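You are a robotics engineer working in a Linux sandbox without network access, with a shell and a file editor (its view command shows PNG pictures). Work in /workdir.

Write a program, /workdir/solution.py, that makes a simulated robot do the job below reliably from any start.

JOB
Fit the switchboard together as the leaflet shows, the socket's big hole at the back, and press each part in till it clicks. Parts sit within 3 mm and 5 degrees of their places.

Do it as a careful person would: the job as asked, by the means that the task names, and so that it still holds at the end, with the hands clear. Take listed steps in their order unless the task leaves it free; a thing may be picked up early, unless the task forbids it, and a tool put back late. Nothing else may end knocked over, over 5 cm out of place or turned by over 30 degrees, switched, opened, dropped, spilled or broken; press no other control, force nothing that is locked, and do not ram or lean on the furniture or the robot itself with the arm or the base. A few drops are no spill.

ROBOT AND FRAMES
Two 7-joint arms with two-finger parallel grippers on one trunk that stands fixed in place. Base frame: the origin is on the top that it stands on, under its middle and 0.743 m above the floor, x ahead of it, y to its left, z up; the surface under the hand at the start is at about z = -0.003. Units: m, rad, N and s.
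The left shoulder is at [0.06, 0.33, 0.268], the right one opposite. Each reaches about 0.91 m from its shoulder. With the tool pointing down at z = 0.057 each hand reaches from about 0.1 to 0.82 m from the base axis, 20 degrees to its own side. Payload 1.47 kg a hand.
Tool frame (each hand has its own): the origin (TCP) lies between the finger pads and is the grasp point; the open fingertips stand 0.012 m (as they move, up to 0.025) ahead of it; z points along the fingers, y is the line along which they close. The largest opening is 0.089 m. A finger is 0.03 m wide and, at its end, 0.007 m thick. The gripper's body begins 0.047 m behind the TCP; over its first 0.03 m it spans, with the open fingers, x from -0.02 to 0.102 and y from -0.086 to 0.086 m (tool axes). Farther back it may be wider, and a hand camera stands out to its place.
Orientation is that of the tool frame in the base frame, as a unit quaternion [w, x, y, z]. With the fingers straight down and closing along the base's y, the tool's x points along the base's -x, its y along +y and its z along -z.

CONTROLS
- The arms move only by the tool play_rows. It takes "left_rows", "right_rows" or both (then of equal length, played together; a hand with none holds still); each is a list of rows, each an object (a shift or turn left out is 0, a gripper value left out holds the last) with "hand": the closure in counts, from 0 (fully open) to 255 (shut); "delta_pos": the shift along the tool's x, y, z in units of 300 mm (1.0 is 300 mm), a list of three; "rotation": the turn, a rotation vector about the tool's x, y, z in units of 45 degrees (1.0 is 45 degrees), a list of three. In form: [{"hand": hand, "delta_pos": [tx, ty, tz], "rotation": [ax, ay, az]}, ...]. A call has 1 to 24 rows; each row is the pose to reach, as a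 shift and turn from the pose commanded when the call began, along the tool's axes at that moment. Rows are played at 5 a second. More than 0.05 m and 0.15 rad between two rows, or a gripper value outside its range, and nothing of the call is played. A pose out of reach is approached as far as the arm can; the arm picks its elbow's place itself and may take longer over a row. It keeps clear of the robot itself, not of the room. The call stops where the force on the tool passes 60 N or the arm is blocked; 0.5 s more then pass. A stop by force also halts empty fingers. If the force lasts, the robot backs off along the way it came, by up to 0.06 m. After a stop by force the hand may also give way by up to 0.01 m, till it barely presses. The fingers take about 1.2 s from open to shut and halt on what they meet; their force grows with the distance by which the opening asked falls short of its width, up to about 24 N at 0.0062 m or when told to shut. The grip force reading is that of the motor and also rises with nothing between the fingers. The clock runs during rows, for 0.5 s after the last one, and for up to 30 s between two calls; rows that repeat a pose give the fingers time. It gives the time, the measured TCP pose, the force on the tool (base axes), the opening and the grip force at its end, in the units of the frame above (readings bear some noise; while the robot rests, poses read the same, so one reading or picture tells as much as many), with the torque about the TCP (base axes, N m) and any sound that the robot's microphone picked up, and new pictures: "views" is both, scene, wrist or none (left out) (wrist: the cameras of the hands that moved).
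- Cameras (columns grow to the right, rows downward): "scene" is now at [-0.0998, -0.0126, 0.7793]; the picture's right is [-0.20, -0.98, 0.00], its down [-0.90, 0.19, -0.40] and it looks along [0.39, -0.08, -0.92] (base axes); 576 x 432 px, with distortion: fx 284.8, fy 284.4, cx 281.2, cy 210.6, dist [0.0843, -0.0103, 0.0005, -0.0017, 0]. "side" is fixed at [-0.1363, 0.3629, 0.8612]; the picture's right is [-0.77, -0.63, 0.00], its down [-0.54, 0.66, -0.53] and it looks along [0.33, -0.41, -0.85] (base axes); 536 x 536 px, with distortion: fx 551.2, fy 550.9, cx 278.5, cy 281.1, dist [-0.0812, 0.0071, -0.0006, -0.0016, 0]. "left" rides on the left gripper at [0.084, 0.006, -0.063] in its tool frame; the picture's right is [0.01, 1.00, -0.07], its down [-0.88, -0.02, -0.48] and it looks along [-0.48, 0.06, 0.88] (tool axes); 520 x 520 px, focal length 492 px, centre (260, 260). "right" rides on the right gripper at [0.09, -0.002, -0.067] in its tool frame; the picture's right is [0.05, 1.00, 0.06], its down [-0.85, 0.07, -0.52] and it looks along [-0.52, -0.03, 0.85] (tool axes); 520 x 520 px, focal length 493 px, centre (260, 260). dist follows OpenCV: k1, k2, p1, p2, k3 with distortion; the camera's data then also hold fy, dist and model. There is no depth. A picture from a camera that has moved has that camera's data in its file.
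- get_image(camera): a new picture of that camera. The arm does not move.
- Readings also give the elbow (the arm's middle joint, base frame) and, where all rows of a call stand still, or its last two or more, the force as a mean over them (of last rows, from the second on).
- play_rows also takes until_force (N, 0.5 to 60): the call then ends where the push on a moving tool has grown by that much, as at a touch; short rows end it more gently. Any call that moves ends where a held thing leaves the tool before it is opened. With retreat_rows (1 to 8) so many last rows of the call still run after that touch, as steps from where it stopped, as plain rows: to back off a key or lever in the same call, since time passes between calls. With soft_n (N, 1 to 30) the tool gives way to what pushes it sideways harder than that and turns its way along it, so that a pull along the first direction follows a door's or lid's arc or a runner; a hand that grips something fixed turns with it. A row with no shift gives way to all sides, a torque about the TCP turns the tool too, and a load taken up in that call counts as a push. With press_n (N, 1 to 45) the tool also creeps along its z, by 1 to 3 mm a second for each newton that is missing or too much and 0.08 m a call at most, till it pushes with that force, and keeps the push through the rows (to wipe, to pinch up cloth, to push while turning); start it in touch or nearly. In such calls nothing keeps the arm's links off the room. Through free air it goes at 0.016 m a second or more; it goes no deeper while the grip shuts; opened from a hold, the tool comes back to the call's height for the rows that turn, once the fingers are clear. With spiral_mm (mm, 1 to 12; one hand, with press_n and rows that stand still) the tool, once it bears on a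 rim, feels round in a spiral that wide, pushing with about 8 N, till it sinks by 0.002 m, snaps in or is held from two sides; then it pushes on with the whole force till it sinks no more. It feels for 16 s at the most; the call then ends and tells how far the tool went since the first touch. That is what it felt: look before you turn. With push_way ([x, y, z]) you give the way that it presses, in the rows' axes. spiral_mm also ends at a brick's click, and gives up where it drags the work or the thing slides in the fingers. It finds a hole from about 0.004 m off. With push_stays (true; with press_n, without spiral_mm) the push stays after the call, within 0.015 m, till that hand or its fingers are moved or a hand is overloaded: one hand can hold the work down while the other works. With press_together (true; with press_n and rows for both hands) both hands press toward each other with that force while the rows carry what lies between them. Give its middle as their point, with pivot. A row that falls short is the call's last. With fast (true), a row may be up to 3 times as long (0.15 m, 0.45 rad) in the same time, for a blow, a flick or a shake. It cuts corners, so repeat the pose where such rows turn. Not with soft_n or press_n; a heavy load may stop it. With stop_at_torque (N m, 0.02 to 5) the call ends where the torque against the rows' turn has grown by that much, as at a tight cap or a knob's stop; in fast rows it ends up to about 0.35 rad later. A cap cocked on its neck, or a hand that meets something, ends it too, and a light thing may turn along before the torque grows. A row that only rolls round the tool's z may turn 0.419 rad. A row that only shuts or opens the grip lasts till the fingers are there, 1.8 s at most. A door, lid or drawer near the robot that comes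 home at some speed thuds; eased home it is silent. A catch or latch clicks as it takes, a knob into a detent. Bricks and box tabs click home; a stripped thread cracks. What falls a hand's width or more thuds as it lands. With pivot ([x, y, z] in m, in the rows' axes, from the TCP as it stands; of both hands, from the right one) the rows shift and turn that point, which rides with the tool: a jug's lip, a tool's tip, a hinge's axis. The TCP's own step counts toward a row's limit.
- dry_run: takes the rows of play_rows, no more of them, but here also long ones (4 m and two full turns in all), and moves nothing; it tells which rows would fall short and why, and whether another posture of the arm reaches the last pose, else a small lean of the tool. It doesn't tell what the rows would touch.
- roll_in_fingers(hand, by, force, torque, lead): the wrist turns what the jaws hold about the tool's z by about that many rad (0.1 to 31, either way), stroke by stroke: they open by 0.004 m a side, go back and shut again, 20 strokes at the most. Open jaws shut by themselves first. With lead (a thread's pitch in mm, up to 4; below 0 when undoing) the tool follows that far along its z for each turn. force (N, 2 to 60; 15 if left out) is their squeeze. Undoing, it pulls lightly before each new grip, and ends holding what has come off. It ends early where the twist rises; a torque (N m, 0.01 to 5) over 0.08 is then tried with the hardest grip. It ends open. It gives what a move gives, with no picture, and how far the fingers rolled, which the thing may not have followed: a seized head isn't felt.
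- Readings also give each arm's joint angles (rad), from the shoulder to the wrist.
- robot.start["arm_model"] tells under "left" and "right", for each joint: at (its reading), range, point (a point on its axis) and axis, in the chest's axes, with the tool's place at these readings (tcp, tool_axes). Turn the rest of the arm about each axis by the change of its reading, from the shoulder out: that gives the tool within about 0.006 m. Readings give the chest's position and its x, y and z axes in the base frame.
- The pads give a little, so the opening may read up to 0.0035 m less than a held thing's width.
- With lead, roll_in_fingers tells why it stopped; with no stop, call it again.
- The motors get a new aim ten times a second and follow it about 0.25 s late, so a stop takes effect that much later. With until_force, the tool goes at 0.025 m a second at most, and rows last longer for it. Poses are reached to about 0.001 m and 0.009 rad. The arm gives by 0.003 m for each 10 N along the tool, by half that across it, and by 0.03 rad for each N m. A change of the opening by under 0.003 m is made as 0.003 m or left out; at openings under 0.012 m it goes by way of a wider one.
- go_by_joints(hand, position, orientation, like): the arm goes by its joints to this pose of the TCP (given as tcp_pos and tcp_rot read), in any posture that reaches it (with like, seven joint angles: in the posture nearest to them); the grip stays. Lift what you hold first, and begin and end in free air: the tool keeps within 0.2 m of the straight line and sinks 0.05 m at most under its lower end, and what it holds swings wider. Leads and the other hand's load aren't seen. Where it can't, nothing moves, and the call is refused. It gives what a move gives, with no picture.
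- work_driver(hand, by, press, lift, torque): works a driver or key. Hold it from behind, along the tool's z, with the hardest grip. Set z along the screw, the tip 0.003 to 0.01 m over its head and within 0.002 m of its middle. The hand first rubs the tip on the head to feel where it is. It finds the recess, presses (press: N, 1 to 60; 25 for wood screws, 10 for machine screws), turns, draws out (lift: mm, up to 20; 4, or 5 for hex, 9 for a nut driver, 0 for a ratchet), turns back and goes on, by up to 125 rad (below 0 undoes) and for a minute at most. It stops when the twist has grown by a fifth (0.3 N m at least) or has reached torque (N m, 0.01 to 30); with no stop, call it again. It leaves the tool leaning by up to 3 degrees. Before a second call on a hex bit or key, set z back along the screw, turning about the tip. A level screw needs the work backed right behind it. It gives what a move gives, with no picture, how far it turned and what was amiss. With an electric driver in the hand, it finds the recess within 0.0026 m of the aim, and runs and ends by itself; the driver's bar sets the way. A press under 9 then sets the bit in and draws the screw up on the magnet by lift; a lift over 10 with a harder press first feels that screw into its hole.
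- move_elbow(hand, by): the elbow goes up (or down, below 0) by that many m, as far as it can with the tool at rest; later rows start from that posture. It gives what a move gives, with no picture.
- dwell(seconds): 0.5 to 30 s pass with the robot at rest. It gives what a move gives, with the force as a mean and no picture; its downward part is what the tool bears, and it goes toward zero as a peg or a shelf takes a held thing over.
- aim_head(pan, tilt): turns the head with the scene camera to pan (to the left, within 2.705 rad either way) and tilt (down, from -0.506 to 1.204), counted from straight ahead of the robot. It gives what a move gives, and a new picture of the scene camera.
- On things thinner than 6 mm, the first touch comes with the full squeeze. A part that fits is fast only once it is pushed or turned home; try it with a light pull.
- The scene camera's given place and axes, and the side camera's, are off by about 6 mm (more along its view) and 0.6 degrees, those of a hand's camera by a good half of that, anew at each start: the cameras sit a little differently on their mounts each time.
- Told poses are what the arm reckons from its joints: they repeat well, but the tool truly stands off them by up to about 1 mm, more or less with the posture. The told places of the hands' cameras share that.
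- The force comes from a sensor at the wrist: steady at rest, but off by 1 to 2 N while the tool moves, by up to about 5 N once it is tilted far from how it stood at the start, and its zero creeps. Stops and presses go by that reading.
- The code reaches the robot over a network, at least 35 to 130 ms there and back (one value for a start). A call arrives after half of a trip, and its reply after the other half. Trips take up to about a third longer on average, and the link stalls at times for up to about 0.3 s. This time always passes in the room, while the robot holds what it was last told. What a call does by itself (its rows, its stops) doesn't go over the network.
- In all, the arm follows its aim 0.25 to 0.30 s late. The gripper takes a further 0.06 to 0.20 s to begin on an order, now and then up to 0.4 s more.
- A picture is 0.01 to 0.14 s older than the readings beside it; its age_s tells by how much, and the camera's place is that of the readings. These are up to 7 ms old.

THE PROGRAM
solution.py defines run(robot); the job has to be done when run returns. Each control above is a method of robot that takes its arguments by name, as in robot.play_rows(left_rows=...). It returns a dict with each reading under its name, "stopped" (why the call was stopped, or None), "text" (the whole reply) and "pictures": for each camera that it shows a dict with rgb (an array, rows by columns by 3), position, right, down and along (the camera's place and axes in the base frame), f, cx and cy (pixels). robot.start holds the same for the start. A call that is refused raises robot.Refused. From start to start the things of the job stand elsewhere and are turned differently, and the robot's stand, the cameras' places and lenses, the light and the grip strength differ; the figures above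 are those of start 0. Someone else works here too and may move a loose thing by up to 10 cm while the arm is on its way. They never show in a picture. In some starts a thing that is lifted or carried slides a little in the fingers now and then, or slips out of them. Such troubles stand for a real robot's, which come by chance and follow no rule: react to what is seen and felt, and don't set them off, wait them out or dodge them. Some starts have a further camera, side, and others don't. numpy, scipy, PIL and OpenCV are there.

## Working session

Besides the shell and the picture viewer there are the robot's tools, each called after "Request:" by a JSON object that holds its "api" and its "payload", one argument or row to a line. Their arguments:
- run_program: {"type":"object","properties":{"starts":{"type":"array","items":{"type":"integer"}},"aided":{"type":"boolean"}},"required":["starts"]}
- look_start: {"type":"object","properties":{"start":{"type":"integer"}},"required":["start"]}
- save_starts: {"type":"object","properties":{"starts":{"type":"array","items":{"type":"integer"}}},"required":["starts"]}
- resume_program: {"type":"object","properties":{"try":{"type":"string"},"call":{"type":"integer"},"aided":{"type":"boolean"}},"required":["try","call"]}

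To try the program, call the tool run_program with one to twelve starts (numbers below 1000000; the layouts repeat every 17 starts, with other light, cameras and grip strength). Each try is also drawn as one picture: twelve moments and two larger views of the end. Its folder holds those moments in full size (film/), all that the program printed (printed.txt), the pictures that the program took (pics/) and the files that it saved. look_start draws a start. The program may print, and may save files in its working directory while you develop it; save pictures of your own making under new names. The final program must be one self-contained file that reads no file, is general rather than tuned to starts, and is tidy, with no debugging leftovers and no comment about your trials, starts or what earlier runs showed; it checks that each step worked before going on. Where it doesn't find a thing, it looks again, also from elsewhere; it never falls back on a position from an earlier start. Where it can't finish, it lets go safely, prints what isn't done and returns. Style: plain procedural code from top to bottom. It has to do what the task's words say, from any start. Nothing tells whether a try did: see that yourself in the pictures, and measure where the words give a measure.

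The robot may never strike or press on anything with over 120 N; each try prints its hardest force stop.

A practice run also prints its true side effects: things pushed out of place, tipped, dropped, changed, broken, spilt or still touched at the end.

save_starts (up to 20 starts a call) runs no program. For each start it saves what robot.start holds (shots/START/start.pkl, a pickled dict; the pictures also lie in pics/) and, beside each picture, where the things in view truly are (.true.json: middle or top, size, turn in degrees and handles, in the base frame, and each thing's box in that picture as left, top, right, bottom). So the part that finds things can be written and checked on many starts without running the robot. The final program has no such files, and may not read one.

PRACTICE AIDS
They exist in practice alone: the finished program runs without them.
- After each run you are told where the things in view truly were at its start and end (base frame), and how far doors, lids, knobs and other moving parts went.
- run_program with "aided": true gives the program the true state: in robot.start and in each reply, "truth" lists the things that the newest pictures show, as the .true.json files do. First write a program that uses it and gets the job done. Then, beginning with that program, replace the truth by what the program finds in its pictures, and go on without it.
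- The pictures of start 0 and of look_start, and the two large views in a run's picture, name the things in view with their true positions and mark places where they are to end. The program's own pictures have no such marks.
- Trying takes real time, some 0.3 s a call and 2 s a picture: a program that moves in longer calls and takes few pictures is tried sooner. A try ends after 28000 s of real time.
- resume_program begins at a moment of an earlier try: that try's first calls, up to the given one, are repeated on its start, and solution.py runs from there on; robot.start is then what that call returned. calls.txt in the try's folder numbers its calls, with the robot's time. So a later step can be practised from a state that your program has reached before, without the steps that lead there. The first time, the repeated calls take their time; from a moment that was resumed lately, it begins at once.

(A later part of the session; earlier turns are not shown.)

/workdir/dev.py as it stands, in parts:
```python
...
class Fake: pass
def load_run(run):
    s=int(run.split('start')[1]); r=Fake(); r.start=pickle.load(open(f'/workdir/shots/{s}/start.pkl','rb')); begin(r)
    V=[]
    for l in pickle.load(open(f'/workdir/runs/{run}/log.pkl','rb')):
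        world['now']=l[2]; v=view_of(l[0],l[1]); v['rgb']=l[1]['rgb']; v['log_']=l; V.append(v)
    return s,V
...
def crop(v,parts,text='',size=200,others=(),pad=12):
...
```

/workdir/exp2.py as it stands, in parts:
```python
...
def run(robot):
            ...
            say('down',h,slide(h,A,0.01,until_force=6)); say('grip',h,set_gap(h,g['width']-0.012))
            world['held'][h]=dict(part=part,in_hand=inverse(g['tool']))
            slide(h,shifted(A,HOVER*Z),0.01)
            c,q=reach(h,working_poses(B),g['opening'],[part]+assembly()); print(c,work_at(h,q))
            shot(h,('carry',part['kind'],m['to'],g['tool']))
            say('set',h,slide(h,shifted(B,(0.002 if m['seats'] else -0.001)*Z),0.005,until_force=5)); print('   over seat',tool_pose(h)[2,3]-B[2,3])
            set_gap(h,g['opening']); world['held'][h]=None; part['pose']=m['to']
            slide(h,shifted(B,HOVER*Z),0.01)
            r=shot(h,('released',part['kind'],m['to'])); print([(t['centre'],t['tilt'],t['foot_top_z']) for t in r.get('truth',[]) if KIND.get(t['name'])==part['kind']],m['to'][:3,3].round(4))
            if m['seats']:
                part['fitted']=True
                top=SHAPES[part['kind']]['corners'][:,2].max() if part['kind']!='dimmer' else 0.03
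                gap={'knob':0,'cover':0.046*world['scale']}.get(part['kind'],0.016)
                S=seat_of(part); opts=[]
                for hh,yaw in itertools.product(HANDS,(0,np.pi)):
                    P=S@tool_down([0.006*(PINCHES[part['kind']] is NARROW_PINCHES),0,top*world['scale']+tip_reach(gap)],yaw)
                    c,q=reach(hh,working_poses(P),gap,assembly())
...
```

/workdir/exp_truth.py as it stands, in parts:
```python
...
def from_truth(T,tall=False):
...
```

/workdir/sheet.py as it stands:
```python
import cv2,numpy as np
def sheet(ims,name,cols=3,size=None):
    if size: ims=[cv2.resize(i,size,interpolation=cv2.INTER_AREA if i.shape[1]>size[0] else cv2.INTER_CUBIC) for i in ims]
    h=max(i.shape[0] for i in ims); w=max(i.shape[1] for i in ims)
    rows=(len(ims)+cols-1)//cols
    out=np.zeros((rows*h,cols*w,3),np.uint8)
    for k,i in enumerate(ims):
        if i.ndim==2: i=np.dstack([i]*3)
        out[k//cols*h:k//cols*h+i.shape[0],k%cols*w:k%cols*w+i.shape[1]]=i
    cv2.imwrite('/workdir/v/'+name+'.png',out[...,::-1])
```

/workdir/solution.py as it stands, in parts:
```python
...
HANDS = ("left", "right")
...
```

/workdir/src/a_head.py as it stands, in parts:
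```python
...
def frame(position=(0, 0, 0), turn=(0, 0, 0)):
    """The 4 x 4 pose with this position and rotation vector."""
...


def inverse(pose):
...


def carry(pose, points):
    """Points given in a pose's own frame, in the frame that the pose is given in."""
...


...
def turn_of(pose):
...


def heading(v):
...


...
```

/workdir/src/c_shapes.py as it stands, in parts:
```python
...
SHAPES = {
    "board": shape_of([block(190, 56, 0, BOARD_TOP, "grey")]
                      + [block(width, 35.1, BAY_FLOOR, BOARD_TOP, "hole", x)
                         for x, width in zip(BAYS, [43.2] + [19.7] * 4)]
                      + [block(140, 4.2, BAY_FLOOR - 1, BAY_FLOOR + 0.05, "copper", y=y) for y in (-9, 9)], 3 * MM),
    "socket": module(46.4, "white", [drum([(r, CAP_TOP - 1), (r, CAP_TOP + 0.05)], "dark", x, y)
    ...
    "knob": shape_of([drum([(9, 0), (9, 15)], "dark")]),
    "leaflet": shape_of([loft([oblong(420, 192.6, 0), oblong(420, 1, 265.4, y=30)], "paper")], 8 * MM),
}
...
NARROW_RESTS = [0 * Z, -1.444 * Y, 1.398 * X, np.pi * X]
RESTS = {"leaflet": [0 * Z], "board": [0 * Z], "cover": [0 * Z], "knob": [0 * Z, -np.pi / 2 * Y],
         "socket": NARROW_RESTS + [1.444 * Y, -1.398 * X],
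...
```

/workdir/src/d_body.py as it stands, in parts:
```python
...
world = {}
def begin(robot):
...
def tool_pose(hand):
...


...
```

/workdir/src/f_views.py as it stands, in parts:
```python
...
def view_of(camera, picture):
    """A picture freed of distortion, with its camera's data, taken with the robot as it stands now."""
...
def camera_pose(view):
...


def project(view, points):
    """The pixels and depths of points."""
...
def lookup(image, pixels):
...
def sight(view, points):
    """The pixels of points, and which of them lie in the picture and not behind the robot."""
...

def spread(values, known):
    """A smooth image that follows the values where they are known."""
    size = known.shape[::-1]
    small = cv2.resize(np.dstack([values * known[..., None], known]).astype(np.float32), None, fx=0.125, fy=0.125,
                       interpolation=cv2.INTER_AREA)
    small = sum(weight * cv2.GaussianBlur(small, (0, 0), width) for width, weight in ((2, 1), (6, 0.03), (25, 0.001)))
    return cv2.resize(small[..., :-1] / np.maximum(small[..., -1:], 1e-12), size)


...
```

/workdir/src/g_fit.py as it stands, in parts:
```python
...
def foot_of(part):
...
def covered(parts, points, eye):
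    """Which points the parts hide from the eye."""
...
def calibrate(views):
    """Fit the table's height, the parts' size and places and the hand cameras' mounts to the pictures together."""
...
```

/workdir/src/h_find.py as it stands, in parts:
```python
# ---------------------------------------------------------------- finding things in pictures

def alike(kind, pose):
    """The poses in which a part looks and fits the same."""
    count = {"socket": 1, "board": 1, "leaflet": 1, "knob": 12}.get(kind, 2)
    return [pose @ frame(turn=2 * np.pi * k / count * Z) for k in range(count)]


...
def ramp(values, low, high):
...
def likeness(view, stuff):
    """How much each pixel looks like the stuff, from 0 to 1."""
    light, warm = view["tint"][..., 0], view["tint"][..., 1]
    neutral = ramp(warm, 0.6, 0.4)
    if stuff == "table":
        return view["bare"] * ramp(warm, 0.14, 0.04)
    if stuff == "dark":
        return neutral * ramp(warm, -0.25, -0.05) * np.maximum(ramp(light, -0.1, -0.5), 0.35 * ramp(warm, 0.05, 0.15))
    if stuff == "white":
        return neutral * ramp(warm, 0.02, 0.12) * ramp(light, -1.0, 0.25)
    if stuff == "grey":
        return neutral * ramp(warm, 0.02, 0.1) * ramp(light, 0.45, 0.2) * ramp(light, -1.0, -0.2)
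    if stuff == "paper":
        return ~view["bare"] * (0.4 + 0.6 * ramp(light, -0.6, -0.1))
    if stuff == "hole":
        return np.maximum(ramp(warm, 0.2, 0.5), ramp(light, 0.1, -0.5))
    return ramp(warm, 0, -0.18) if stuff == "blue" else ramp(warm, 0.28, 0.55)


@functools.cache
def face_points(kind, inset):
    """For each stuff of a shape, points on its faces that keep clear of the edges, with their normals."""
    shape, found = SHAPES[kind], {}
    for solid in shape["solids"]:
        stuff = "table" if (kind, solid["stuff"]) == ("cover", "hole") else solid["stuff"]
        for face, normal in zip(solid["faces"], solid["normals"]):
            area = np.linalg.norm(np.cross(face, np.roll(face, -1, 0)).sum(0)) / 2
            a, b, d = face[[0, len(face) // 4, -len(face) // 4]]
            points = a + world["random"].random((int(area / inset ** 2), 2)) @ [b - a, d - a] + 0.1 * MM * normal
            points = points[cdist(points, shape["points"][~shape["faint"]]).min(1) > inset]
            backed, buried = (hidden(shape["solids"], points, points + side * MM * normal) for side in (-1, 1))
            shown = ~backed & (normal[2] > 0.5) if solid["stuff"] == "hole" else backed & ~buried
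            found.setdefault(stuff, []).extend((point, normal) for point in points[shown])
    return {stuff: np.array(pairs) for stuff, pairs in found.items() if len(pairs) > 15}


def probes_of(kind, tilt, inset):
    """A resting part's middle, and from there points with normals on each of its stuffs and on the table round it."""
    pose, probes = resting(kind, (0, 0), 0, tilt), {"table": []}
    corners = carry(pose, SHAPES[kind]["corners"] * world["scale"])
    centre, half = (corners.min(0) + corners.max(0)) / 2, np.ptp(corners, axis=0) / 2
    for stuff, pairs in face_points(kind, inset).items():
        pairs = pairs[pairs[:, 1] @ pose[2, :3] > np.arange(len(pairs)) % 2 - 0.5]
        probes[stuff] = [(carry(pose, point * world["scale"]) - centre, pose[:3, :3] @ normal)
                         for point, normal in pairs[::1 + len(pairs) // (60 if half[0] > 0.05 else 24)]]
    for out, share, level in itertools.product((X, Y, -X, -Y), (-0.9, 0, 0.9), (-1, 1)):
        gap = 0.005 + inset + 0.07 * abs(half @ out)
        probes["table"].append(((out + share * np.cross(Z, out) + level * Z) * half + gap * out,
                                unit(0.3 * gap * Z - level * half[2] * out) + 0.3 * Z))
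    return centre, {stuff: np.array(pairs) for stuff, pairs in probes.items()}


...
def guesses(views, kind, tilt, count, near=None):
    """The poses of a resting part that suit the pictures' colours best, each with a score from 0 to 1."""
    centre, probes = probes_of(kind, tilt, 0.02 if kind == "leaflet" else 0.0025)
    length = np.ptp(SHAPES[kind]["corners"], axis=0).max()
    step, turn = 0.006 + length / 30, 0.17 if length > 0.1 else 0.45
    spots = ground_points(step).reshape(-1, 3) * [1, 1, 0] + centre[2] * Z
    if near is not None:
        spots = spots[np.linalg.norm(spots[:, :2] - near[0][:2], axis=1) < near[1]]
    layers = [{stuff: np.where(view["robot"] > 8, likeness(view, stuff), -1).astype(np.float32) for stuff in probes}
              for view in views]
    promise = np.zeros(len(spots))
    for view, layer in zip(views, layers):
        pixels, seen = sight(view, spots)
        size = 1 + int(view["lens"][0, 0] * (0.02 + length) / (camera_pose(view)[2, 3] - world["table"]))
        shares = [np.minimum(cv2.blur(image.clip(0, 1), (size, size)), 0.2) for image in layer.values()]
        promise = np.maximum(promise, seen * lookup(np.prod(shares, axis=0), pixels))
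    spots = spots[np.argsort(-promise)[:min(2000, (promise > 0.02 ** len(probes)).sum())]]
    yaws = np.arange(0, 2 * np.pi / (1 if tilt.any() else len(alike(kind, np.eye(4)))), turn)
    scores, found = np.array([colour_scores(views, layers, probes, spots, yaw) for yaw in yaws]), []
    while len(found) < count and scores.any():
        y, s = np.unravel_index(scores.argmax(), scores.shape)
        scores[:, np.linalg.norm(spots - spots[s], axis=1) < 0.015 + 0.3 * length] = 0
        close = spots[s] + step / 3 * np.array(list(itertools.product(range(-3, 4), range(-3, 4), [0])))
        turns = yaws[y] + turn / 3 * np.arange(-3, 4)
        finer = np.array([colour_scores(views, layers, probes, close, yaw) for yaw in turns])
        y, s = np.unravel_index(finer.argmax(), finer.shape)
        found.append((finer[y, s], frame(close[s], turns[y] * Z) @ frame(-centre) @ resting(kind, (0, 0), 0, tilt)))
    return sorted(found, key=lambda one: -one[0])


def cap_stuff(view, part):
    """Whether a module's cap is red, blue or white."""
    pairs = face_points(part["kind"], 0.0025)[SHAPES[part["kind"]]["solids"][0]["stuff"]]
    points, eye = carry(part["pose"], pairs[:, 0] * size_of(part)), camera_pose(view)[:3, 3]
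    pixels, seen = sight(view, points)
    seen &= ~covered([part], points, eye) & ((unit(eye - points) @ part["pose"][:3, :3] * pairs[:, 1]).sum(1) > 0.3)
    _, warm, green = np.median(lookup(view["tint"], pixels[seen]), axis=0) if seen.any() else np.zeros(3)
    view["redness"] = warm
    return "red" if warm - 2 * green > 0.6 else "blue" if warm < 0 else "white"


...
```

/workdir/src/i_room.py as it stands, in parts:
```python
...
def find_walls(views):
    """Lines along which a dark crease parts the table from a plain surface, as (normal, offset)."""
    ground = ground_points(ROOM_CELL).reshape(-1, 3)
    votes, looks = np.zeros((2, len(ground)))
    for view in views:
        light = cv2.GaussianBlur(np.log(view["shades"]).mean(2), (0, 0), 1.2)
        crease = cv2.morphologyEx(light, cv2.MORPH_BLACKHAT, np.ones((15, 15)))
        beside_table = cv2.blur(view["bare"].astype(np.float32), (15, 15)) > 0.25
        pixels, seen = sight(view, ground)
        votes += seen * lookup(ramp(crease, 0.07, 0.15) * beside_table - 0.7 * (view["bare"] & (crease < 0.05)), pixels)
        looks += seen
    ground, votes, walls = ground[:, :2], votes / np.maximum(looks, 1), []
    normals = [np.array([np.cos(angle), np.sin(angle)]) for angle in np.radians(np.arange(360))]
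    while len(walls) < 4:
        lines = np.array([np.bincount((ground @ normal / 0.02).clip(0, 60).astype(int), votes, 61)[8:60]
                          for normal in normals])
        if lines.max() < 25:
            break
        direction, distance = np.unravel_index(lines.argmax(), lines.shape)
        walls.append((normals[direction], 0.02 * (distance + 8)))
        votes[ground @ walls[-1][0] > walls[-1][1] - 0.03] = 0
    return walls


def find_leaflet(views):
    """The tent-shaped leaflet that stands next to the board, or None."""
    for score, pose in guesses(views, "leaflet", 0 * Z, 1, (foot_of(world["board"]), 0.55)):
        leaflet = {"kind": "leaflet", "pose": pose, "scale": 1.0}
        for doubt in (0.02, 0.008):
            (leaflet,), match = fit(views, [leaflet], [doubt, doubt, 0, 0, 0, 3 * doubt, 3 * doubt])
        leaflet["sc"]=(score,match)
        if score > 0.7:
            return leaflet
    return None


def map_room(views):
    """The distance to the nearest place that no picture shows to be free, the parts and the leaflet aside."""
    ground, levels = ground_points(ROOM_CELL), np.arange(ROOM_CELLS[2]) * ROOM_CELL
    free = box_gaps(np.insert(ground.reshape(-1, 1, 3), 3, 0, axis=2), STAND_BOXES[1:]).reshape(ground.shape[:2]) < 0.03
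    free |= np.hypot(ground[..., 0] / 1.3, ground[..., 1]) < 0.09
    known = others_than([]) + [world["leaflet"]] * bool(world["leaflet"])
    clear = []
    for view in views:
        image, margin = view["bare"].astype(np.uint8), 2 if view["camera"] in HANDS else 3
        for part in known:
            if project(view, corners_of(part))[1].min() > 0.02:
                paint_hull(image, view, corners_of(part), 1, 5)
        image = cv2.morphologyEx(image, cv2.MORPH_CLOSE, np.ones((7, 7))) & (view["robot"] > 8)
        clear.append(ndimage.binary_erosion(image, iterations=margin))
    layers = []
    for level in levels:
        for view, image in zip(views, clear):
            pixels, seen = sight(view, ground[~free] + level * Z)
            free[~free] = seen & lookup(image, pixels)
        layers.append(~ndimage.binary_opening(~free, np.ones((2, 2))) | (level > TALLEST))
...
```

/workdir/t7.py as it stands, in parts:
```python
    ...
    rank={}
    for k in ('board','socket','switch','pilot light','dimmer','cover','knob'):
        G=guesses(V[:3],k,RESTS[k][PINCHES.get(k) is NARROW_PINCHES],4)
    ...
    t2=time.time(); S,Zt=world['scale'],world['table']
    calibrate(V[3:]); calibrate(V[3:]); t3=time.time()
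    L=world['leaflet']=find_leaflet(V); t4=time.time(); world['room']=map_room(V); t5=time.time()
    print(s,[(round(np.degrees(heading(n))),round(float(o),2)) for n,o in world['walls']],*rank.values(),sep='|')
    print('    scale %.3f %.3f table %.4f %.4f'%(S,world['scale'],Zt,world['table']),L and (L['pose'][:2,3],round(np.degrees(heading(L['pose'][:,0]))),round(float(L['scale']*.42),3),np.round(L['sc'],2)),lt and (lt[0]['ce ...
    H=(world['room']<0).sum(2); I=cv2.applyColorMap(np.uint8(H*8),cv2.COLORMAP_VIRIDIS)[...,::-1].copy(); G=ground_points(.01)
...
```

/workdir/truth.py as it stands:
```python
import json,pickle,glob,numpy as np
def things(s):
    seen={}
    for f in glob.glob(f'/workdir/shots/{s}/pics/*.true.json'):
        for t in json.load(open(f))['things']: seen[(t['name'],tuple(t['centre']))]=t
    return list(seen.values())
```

View /workdir/v/a.png

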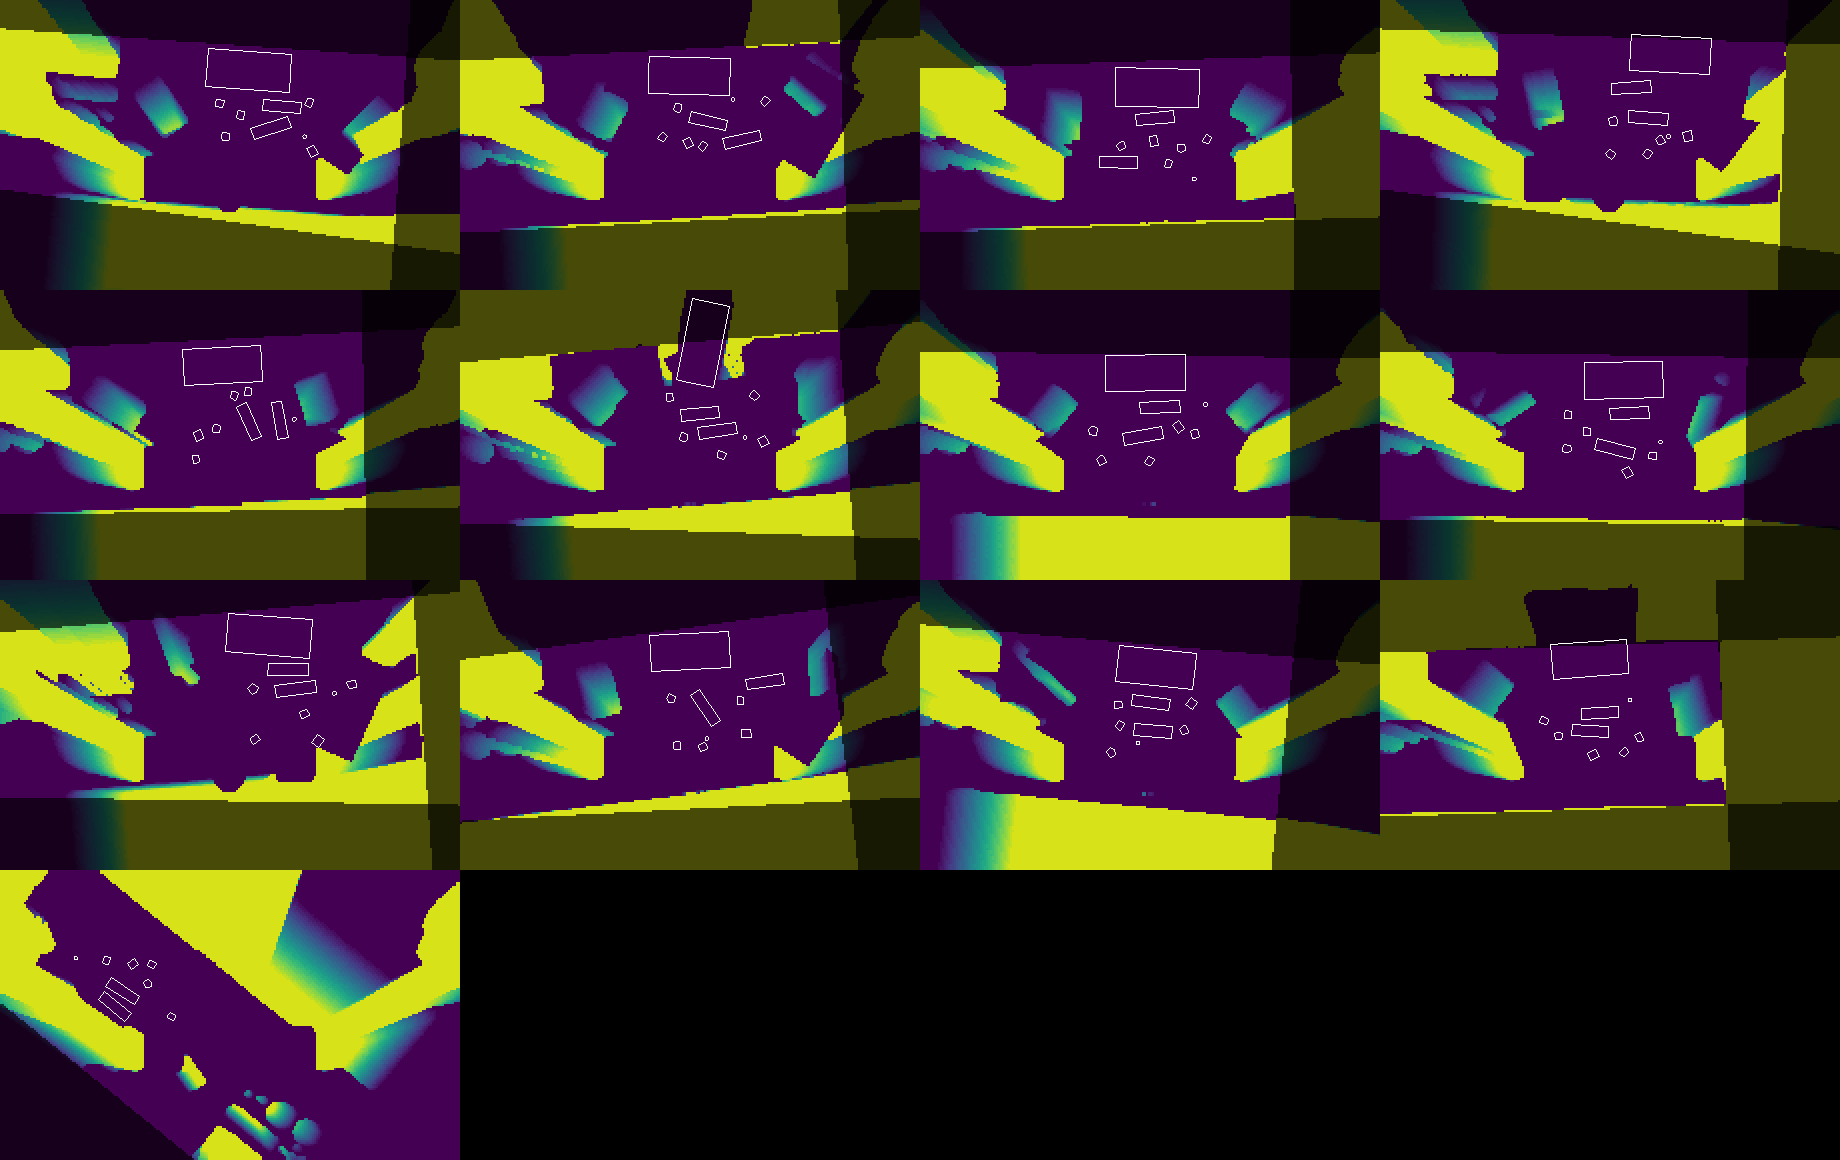

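```bash
cd /workdir && cat > t11.py <<'E'
from dev import *
ims=[]
for r,ii in (('007_start3',(1,-1)),('007_start6',(1,)),('007_start7',(-1,)),('007_start12',(1,-1)),('006_start13',(2,4))):
    s,V=load_run(r); T=things(s); from_truth(T); t=[t for t in T if t['name']=='switchboard leaflet'][0]
    L=dict(kind='leaflet',scale=t['size'][0]/.42,pose=frame(t['centre'][:2]+[world['table']],np.radians(t['yaw'])*Z))
    for i in ii:
        v=V[i]; I=np.uint8((v['shades']*170).clip(0,255))
        for a in project(v,carry(L['pose'],SHAPES['leaflet']['points']*L['scale']))[0]: cv2.circle(I,tuple(a.round().astype(int)),1,(255,255,0),-1)
        ims.append(I)
sheet(ims,'a',4,(470,410))
E
python t11.py
```

```text
(no output)
```

View /workdir/v/a.png

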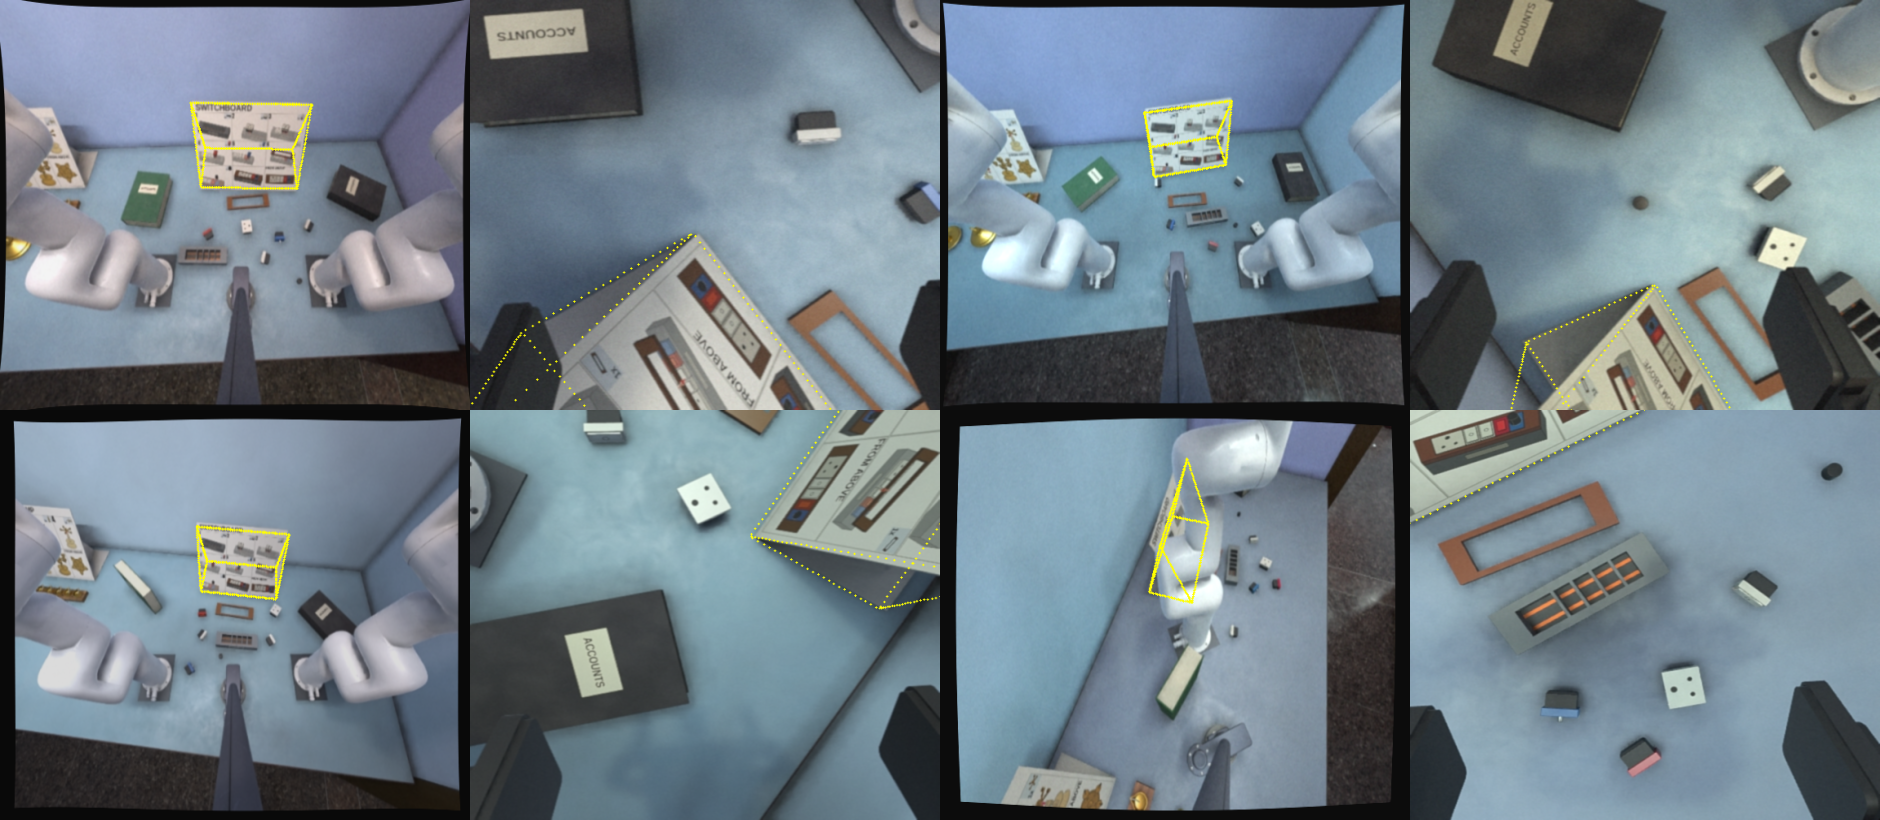

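```bash
cd /workdir && python - <<'E'
s=open('src/c_shapes.py').read().replace("265.4, y=30)","265.4, y=45)"); open('src/c_shapes.py','w').write(s)
s=open('src/h_find.py').read().replace('''        return ~view["bare"] * (0.4 + 0.6 * ramp(light, -0.6, -0.1))''','''        printed = cv2.blur((np.abs(cv2.Laplacian(light, -1)) > 0.08).astype(np.float32), (41, 41))
        return ~view["bare"] * (0.3 + 0.7 * ramp(printed, 0.02, 0.1) * ramp(cv2.blur(light, (21, 21)), -0.6, -0.25))'''); open('src/h_find.py','w').write(s)
s=open('src/i_room.py').read()
s=s.replace('''        crease = cv2.morphologyEx(light, cv2.MORPH_BLACKHAT, np.ones((15, 15)))
        beside_table = cv2.blur(view["bare"].astype(np.float32), (15, 15)) > 0.25
''','''        crease = cv2.morphologyEx(light, cv2.MORPH_BLACKHAT, np.ones((15, 15)))
        beside_table = (cv2.blur(view["bare"].astype(np.float32), (15, 15)) > 0.25) & (light + crease > -0.45)
''').replace('np.log(view["shades"]).mean(2), (0, 0), 1.2)','view["tint"][..., 0], (0, 0), 1.2)')
s=s.replace('''    for score, pose in guesses(views, "leaflet"''','''    outlines = [dict(view, shades=cv2.GaussianBlur(np.dstack([view["bare"]] * 3).astype(np.float32), (0, 0), 1.5))
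                for view in views]
    for score, pose in guesses(views, "leaflet"''').replace("match = fit(views, [leaflet]","match = fit(outlines, [leaflet]")
open('src/i_room.py','w').write(s)
s=open('t7.py').read().replace("for k in ('board','socket','switch','pilot light','dimmer','cover','knob'):","for k in ():").replace("calibrate(V[3:]); calibrate(V[3:])","calibrate(V[3:])"); open('t7.py','w').write(s)
E
python t7.py | cut -c1-170 | sed 's/scale.*table [-0-9. ]*//; s/array//g'
cat > t11.py <<'E'
from dev import *
ims=[]
for s in range(40):
    r=Fake(); r.start=pickle.load(open(f'shots/{s}/start.pkl','rb')); begin(r)
    t=[t for t in things(s) if t['name']=='switchboard leaflet']
    if not t: continue
    t=t[0]; F=frame(t['centre'][:2]+[t['foot_top_z'][0]],np.radians(t['yaw'])*Z); k=t['size'][0]/.42
    u,w=np.meshgrid(np.linspace(.06,.215,240),np.linspace(.3,0,130)); P=carry(F,k*np.dstack([u,-.0963+w*.141,w*.2654])); best=None
    for c,p in r.start['pictures'].items():
        world['fix'][c]=np.eye(4); v=view_of(c,p); px,seen=sight(v,P); q=seen.mean()**3*np.linalg.norm(px[0,0]-px[-1,-1])
        if best is None or q>best[0]: best=q,cv2.remap(np.uint8((v['shades']*170).clip(0,255)),px.astype('f4'),None,cv2.INTER_CUBIC)
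    cv2.putText(best[1],str(s),(2,14),0,.5,(0,255,0),1); ims.append(best[1])
sheet(ims,'a',7)
E
python t11.py
```

```text
1|[(-4, 0.72), (-94, 0.84), (172, 0.16)]
    (([ 0.5892, -0.0928]), -94, 0.409, ([0.92, 0.55])) ([0.591, -0.105], -94.0, 0.422) [0.2 0.  2.9 1.2 0.4]
2|[(3, 0.7), (-88, 0.78), (-177, 0.16)]
    (([0.5645, 0.0045]), -90, 0.423, ([0.87, 0.51])) ([0.563, 0.003], -90.0, 0.416) [0.2 0.  2.4 1.1 0.4]
3|[(2, 0.64), (-89, 0.72), (180, 0.22)]
    (([ 0.5132, -0.0338]), -91, 0.452, ([0.9, 0.5])) ([0.514, -0.034], -91.0, 0.453) [0.2 0.  2.4 1.  0.4]
4|[(-2, 0.76), (-92, 0.86), (172, 0.16)]
    (([ 0.6536, -0.3102]), -92, 0.41, ([0.91, 0.49])) ([0.666, -0.31], -93.0, 0.405) [0.2 0.  1.9 1.  0.4]
5|[(2, 0.7), (-89, 0.68), (180, 0.18)]
    (([0.5736, 0.0333]), -88, 0.424, ([0.92, 0.54])) ([0.57, 0.032], -87.0, 0.41) [0.2 0.  2.8 1.1 0.4]
6|[(5, 0.68), (-86, 0.8), (178, 0.26)]
    (([0.6744, 0.0599]), -170, 0.424, ([0.84, 0.2 ])) ([0.574, -0.065], -80.0, 0.402) [0.2 0.  2.7 1.2 0.5]
7|[(-1, 0.62), (-90, 0.7), (178, 0.22)]
    (([0.5194, 0.022 ]), -93, 0.404, ([0.92, 0.57])) ([0.519, 0.02], -93.0, 0.399) [0.2 0.  2.7 1.3 0.4]
8|[(-1, 0.62), (-92, 0.66), (176, 0.28)]
    (([ 0.4717, -0.0788]), -76, 0.422, ([0.94, 0.2 ])) ([0.496, -0.073], -89.0, 0.411) [0.2 0.  2.6 1.3 0.4]
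9|[(4, 0.78), (179, 0.16), (-86, 0.98)]
    (([ 0.6632, -0.196 ]), -95, 0.416, ([0.9, 0.5])) ([0.663, -0.211], -95.0, 0.421) [0.2 0.  2.  0.9 0.4]
10|[(8, 0.7), (-83, 0.78), (-177, 0.2)]
    (([ 0.5911, -0.0001]), -87, 0.42, ([0.93, 0.63])) ([0.589, -0.007], -87.0, 0.412) [0.2 0.  2.7 1.1 0.4]
12|[(-5, 0.62), (-96, 0.66), (174, 0.22)]
    (([ 0.5124, -0.0314]), -96, 0.412, ([0.94, 0.7 ])) ([0.512, -0.034], -96.0, 0.405) [0.2 0.  3.1 1.2 0.3]
16|[(2, 0.62), (-87, 0.58)]
    (([0.526 , 0.0904]), -88, 0.392, ([0.88, 0.46])) ([0.525, 0.091], -88.0, 0.389) [0.2 0.  2.4 1.  0.5]
13|[(141, 0.5), (-42, 0.36)]
    (([0.0026, 0.2652]), -121, 0.387, ([0.7 , 0.11])) ([0.136, 0.682], 55.0, 0.412) [0.2 0.  1.5 0.5 0.2]
```

View /workdir/v/a.png

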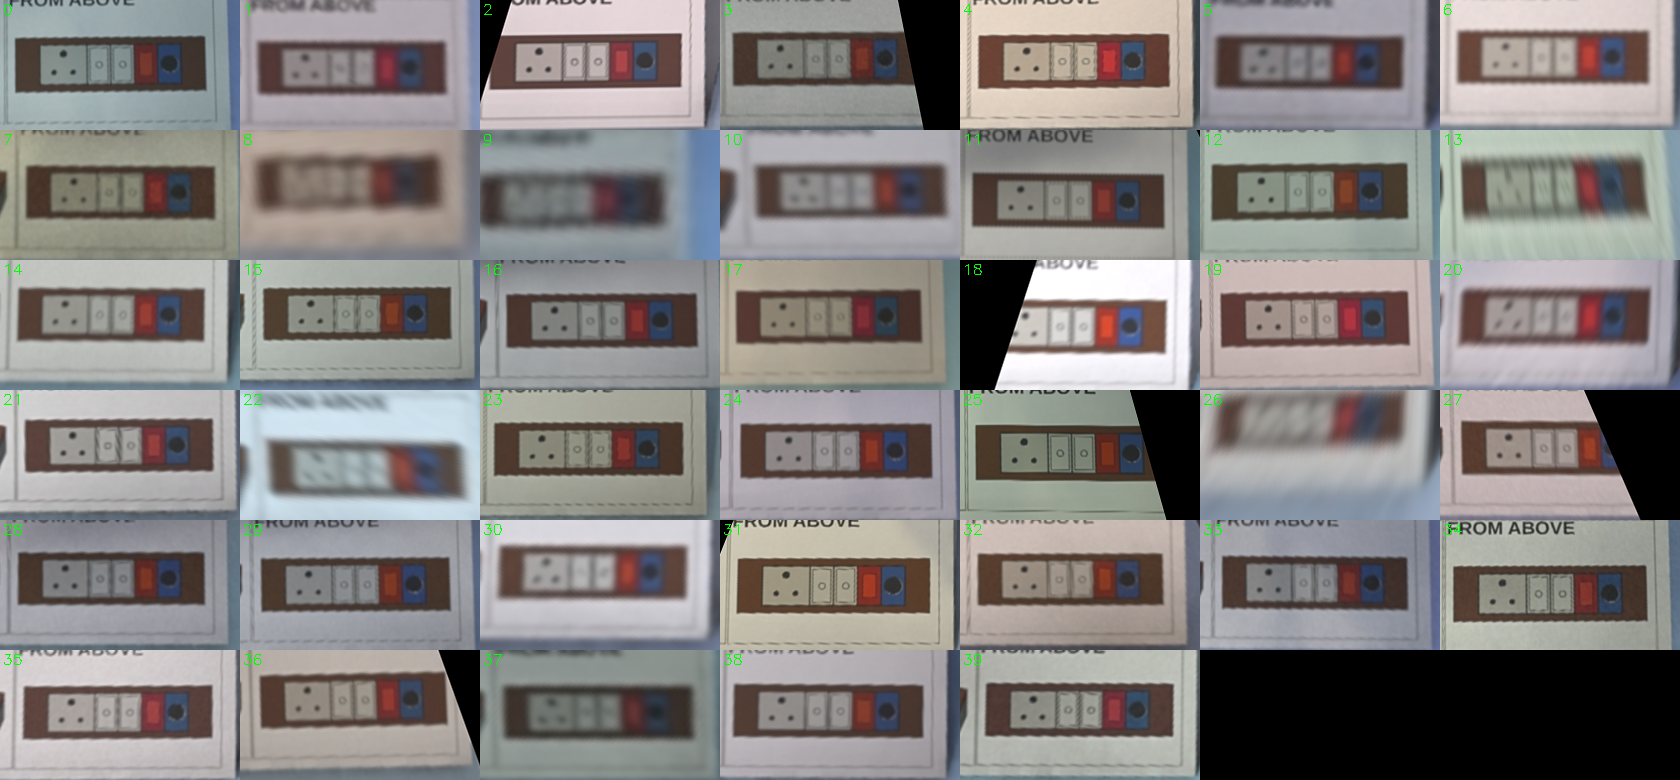

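```bash
cd /workdir && python - <<'E'
s=open('src/h_find.py').read()
old=s[s.index('    if stuff == "paper":'):s.index('    if stuff == "hole":')]
s=s.replace(old,'').replace('probes_of(kind, tilt, 0.02 if kind == "leaflet" else 0.0025)','probes_of(kind, tilt)').replace('probes_of(kind, tilt, inset)','probes_of(kind, tilt)')
s=s.replace('def face_points(kind, inset)','def face_points(kind, inset=0.0025)').replace('face_points(kind, inset).items','face_points(kind).items').replace('face_points(part["kind"], 0.0025)','face_points(part["kind"])').replace('0.005 + inset + 0.07','0.0075 + 0.07').replace('"leaflet": 1, ','')
open('src/h_find.py','w').write(s)
s=open('src/c_shapes.py').read().replace('"leaflet": [0 * Z], ',''); open('src/c_shapes.py','w').write(s)
s=open('src/i_room.py').read()
s=s.replace('''(cv2.blur(view["bare"].astype(np.float32), (15, 15)) > 0.25) & (light + crease > -0.45)''','''(share_of(view["bare"], 15) > 0.25) & (share_of(light < -0.65, 25) < 0.15)''')
old=s[s.index("def find_leaflet"):s.index("def map_room")]
s=s.replace(old,'''def find_leaflet(views):
    """The wedge near the board that covers the most printed paper and the least bare table in the pictures."""
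    random, rays = world["random"], []
    for view in views:
        light, camera = view["tint"][..., 0], camera_pose(view)
        printed = (share_of(np.abs(cv2.Laplacian(light, -1)) > 0.08, 41) > 0.03) & (cv2.blur(light, (21, 21)) > -0.5)
        worth = np.where(view["bare"], -2, np.where(printed & (view["tint"][..., 1] > 0.1), 1, -0.05)) * (view["robot"] > 8)
        pixels = random.random((1500, 2)) * light.shape[::-1]
        ends = carry(camera, 2 * np.c_[pixels, np.ones(1500)] @ np.linalg.inv(view["lens"]).T)
        rays.append(np.c_[ends, np.tile(camera[:3, 3], (1500, 1)), lookup(worth, pixels)])
    rays = random.permutation(np.vstack(rays))

    def wedge(x, y, yaw, scale):
        return {"kind": "leaflet", "pose": frame([x, y, world["table"]], yaw * Z), "scale": scale}

    def merit(guess, count):
        some = rays[:count]
        return (some[:, 6] * covered([wedge(*guess)], some[:, :3], some[:, 3:6])).mean() - 0.1 * (guess[3] - 1) ** 2

    offsets = random.uniform(-0.5, 0.5, (3000, 2))
    starts = [np.r_[foot_of(world["board"])[:2] + offset, heading(offset) + random.normal(-np.pi / 2, 0.6), 1]
              for offset in offsets]
    best = max(starts, key=lambda guess: merit(guess, 1500))
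    for width in np.geomspace(1, 0.04, 30):
        trials = [best] + list(best + width * random.normal(0, [0.04, 0.04, 0.2, 0.06], (24, 4)))
        best = max(trials, key=lambda guess: merit(guess, int(2000 / width)))
    return wedge(*best) if merit(best, None) > 0.005 else None


''')
open('src/i_room.py','w').write(s)
s=open('src/f_views.py').read().replace("def spread(",'''def share_of(mask, size):
    return cv2.blur(mask.astype(np.float32), (size, size))


def spread('''); open('src/f_views.py','w').write(s)
s=open('t7.py').read().replace(",np.round(L['sc'],2))",")"); open('t7.py','w').write(s)
E
python t7.py | cut -c1-170 | sed 's/scale.*table [-0-9. ]*//; s/array//g' | paste - -
```

```text
1|[(-4, 0.72), (-94, 0.84), (172, 0.16)]	    (([ 0.5919, -0.1063]), -94, 0.424) ([0.591, -0.105], -94.0, 0.422) [0.2 0.  2.9 2.  0.4]
2|[(3, 0.7), (-88, 0.78), (180, 0.22)]	    (([0.5665, 0.0022]), -90, 0.421) ([0.563, 0.003], -90.0, 0.416) [0.2 0.  2.4 1.8 0.4]
3|[(2, 0.64), (-89, 0.72), (180, 0.22)]	    (([ 0.5142, -0.0322]), -91, 0.454) ([0.514, -0.034], -91.0, 0.453) [0.2 0.  2.4 1.9 0.4]
4|[(-2, 0.76), (-92, 0.86), (172, 0.16)]	    (([ 0.6661, -0.3093]), -93, 0.406) ([0.666, -0.31], -93.0, 0.405) [0.2 0.  2.  2.  0.5]
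5|[(2, 0.7), (-89, 0.68)]	    (([0.5741, 0.0319]), -89, 0.415) ([0.57, 0.032], -87.0, 0.41) [0.2 0.  2.8 1.9 0.4]
6|[(5, 0.68), (-86, 0.8), (178, 0.26)]	    (([ 0.576 , -0.0661]), -80, 0.407) ([0.574, -0.065], -80.0, 0.402) [0.2 0.  2.8 2.  0.5]
7|[(-1, 0.62), (-90, 0.7)]	    (([0.5136, 0.0145]), -93, 0.381) ([0.519, 0.02], -93.0, 0.399) [0.2 0.  2.7 2.  0.4]
8|[(-1, 0.62), (-92, 0.66)]	    (([ 0.4965, -0.0721]), -88, 0.41) ([0.496, -0.073], -89.0, 0.411) [0.2 0.  2.7 2.  0.4]
9|[(5, 0.78), (179, 0.16), (-86, 0.98)]	    (([ 0.6641, -0.2069]), -94, 0.426) ([0.663, -0.211], -95.0, 0.421) [0.2 0.  2.  1.8 0.4]
10|[(8, 0.7), (-88, 0.78)]	    (([ 0.5925, -0.0051]), -87, 0.423) ([0.589, -0.007], -87.0, 0.412) [0.1 0.  3.  2.  0.5]
12|[(-5, 0.62), (-96, 0.66)]	    (([ 0.5103, -0.0335]), -96, 0.404) ([0.512, -0.034], -96.0, 0.405) [0.2 0.  3.9 2.2 0.5]
16|[(2, 0.62), (-87, 0.58)]	    (([0.5278, 0.0904]), -88, 0.393) ([0.525, 0.091], -88.0, 0.389) [0.2 0.  2.9 2.2 0.7]
13|[(141, 0.5), (-42, 0.36)]	    (([0.9644, 0.4254]), -94, 0.42) ([0.136, 0.682], 55.0, 0.412) [0.2 0.  1.8 1.7 0.3]
```

```bash
cd /workdir && python - <<'E'
s=open('src/i_room.py').read()
old=s[s.index("        beside_table ="):s.index("        looks += seen")]
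s=s.replace(old,'''        vote = ramp(crease, 0.07, 0.15) * (share_of(view["bare"], 15) > 0.25) - 0.7 * (view["bare"] & (crease < 0.05))
        pixels, seen = sight(view, ground)
        votes += seen * lookup(np.where(share_of(light < -0.65, 21) > 0.25, -0.12, vote), pixels)
''')
s=s.replace("walls.append((normals[direction], 0.02 * (distance + 8)))","walls.append((normals[direction], 0.02 * (distance + 8))); print(round(lines.max()),end=' ')").replace("lines.max() < 25","lines.max() < 10")
s=s.replace("& (cv2.blur(light, (21, 21)) > -0.5)","& (share_of(light > -0.1, 41) > 0.4)").replace("1, -0.05))","1, -0.1))")
open('src/i_room.py','w').write(s)
E
python t7.py | cut -c1-170 | sed 's/scale.*table [-0-9. ]*//; s/array//g; s/\[0.[0-9] .*//' | paste - -
cat > t12.py <<'E'
from dev import *
s,V=load_run('008_start15'); from_truth(things(s)); print(world['scale'],world['table'])
calibrate([V[i] for i in (0,1,4,8,15,19)]); calibrate([V[i] for i in (0,1,4,8,15,19)]); print(world['scale'],world['table'],[world['fix'][h][:3,3] for h in HANDS])
ims=[]; B=world['board']; A=[B]
for i,v in enumerate(V):
    tag=v['log_'][3]; world['now']=v['log_'][2]; T=tool_pose(v['camera'])
    if i in (12,13,14,21,22,23,24,25,26,29,30): continue
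    p=dict(kind=tag[1],pose=tag[2]); o=[]
    if tag[0]=='carry':
        p['pose']=T@inverse(tag[3]); (f,),m=fit([v],[p],[.003,.0004,.003,.01,.1,.01,0],(),T[:3,:3]); o=[f]
    elif tag[0]=='hover' or i==10: (f,),m=fit([v],[p],[.004,.004,.0005,0,0,.05,0])
    else: (f,),m=fit([v],[p],[.001,.001,.008,.02,.05,.01,0],A,B['pose'][:3,:3])
    d=inverse(p['pose'])@f['pose']; print(i,tag[:2],round(m,2),(d[:3,3]*1e3).round(1),np.degrees(turn_of(d)).round(1)); ims.append(crop(v,[f],f'{i} {m:.2f}',240,A if tag[0] in('released','pressed') else []))
    if tag[0]=='pressed': A.append(p)
    if tag[0]=='carry' and i in (1,5,16):
        F,m=fit([v],A,[.002,.002,.001,.003,.003,.01,0],o); print('   board',round(m,2),((F[0]['pose']-B['pose'])[:3,3]*1e3).round(1)); ims.append(crop(v,F,f'{i} {m:.2f}',240,o))
sheet(ims,'a',7)
E
python t12.py
```

```text
196 97 1|[(-4, 0.72), (-94, 0.84)]	    (([ 0.5919, -0.1063]), -94, 0.424) ([0.591, -0.105], -94.0, 0.422) 
165 57 13 2|[(3, 0.7), (-88, 0.78), (77, 1.14)]	    (([0.5665, 0.0022]), -90, 0.421) ([0.563, 0.003], -90.0, 0.416) 
173 68 13 3|[(2, 0.64), (-89, 0.72), (70, 1.1)]	    (([ 0.5142, -0.0322]), -91, 0.454) ([0.514, -0.034], -91.0, 0.453) 
199 45 12 4|[(-2, 0.76), (-92, 0.86), (24, 0.88)]	    (([ 0.6661, -0.3093]), -93, 0.406) ([0.666, -0.31], -93.0, 0.405) 
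157 76 5|[(2, 0.7), (-89, 0.68)]	    (([0.5726, 0.0326]), -88, 0.412) ([0.57, 0.032], -87.0, 0.41) 
159 71 6|[(5, 0.68), (-86, 0.8)]	    (([ 0.576 , -0.0661]), -80, 0.407) ([0.574, -0.065], -80.0, 0.402) 
167 74 17 7|[(-1, 0.62), (-90, 0.7), (53, 0.98)]	    (([0.5172, 0.021 ]), -93, 0.396) ([0.519, 0.02], -93.0, 0.399) 
177 76 11 8|[(-1, 0.62), (-92, 0.66), (52, 0.98)]	    (([ 0.4966, -0.0729]), -88, 0.411) ([0.496, -0.073], -89.0, 0.411) 
180 43 23 22 9|[(5, 0.78), (-86, 0.98), (179, 0.16), (39, 0.9)]	    (([ 0.6628, -0.2042]), -94, 0.419) ([0.663, -0.211], -95.0, 0.421) 
112 32 10 10|[(8, 0.7), (-88, 0.78), (-85, 0.76)]	    (([ 0.5934, -0.0039]), -87, 0.425) ([0.589, -0.007], -87.0, 0.412) 
180 71 12 12|[(-5, 0.62), (-96, 0.66), (47, 0.98)]	    (([ 0.5113, -0.0345]), -96, 0.405) ([0.512, -0.034], -96.0, 0.405) 
176 74 17 13 16|[(2, 0.62), (-87, 0.58), (62, 1.04), (0, 0.16)]	    (([0.5278, 0.0904]), -88, 0.393) ([0.525, 0.091], -88.0, 0.389) 
185 18 15 11 13|[(141, 0.5), (-42, 0.36), (-146, 0.94), (20, 1.18)]	    (([0.196 , 0.7617]), 55, 0.42) ([0.136, 0.682], 55.0, 0.412) 
0.9631578947368421 -0.005
0.9568810351264654 -0.0044440714204357756 [array([-0.0002, -0.004 , -0.0011]), array([ 0.0003, -0.    ,  0.0003])]
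0 ('hover', 'socket') 0.87 [-0.4 -0.   0.3] [ 0.  0. -0.]
1 ('carry', 'socket') 0.88 [-0.3 -0.5 -0.1] [0.2 0.  0. ]
   board 0.69 [-0.  0.  0.]
2 ('released', 'socket') 0.96 [-0.4  1.1  1.7] [-0.4 -0.2 -0.2]
3 ('pressed', 'socket') 0.95 [0.1 1.  0.8] [-0.2  0.1  0.1]
4 ('hover', 'switch') 0.88 [0.2 0.6 0.1] [-0.3  0.  -0. ]
5 ('carry', 'switch') 0.96 [ 0.3  0.2 -0.1] [-0.   0.5  0. ]
   board 0.64 [ 0.9 -1.7 -0.1]
6 ('released', 'switch') 0.92 [-0.7  0.1 13.3] [0.9 0.8 0.1]
7 ('pressed', 'switch') 0.78 [0.1 1.  1.6] [-0.2  1.7  0.1]
8 ('hover', 'switch') 0.88 [ 0.  -0.1  1.7] [0. 0. 0.]
9 ('carry', 'switch') 0.74 [-0.2 -0.1  1.6] [0.1 0.4 0.1]
10 ('released', 'switch') 0.93 [-0.2 -1.3  2.3] [0.6 0.  0.1]
11 ('hover', 'switch') 0.88 [ 0.  -1.1  1.5] [0.7 0.  0.1]
15 ('hover', 'pilot light') 0.84 [-0.  -0.7  1. ] [-0.3  0.  -0. ]
16 ('carry', 'pilot light') 0.94 [ 0.5 -0.5  1.1] [-0.1 -0.5 -0.2]
   board 0.69 [-0.  -1.9  0.9]
17 ('released', 'pilot light') 0.73 [-1.1  0.9 10.8] [-3.3 -0.7 -0.4]
18 ('pressed', 'pilot light') 0.52 [-0.3  0.   1.5] [-0.2 -1.4 -0.1]
19 ('hover', 'dimmer') 0.84 [ 0.4  0.7 -1.3] [0.3 0.  0. ]
20 ('carry', 'dimmer') 0.85 [ 1.   0.3 -1.9] [-0.1 -0.3  0.1]
27 ('hover', 'knob') 0.85 [ 0.8  0.2 -0.1] [0.  0.  0.1]
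28 ('carry', 'knob') 0.74 [ 1.4 -0.1 -0.8] [ 0.  -2.8  0. ]
```

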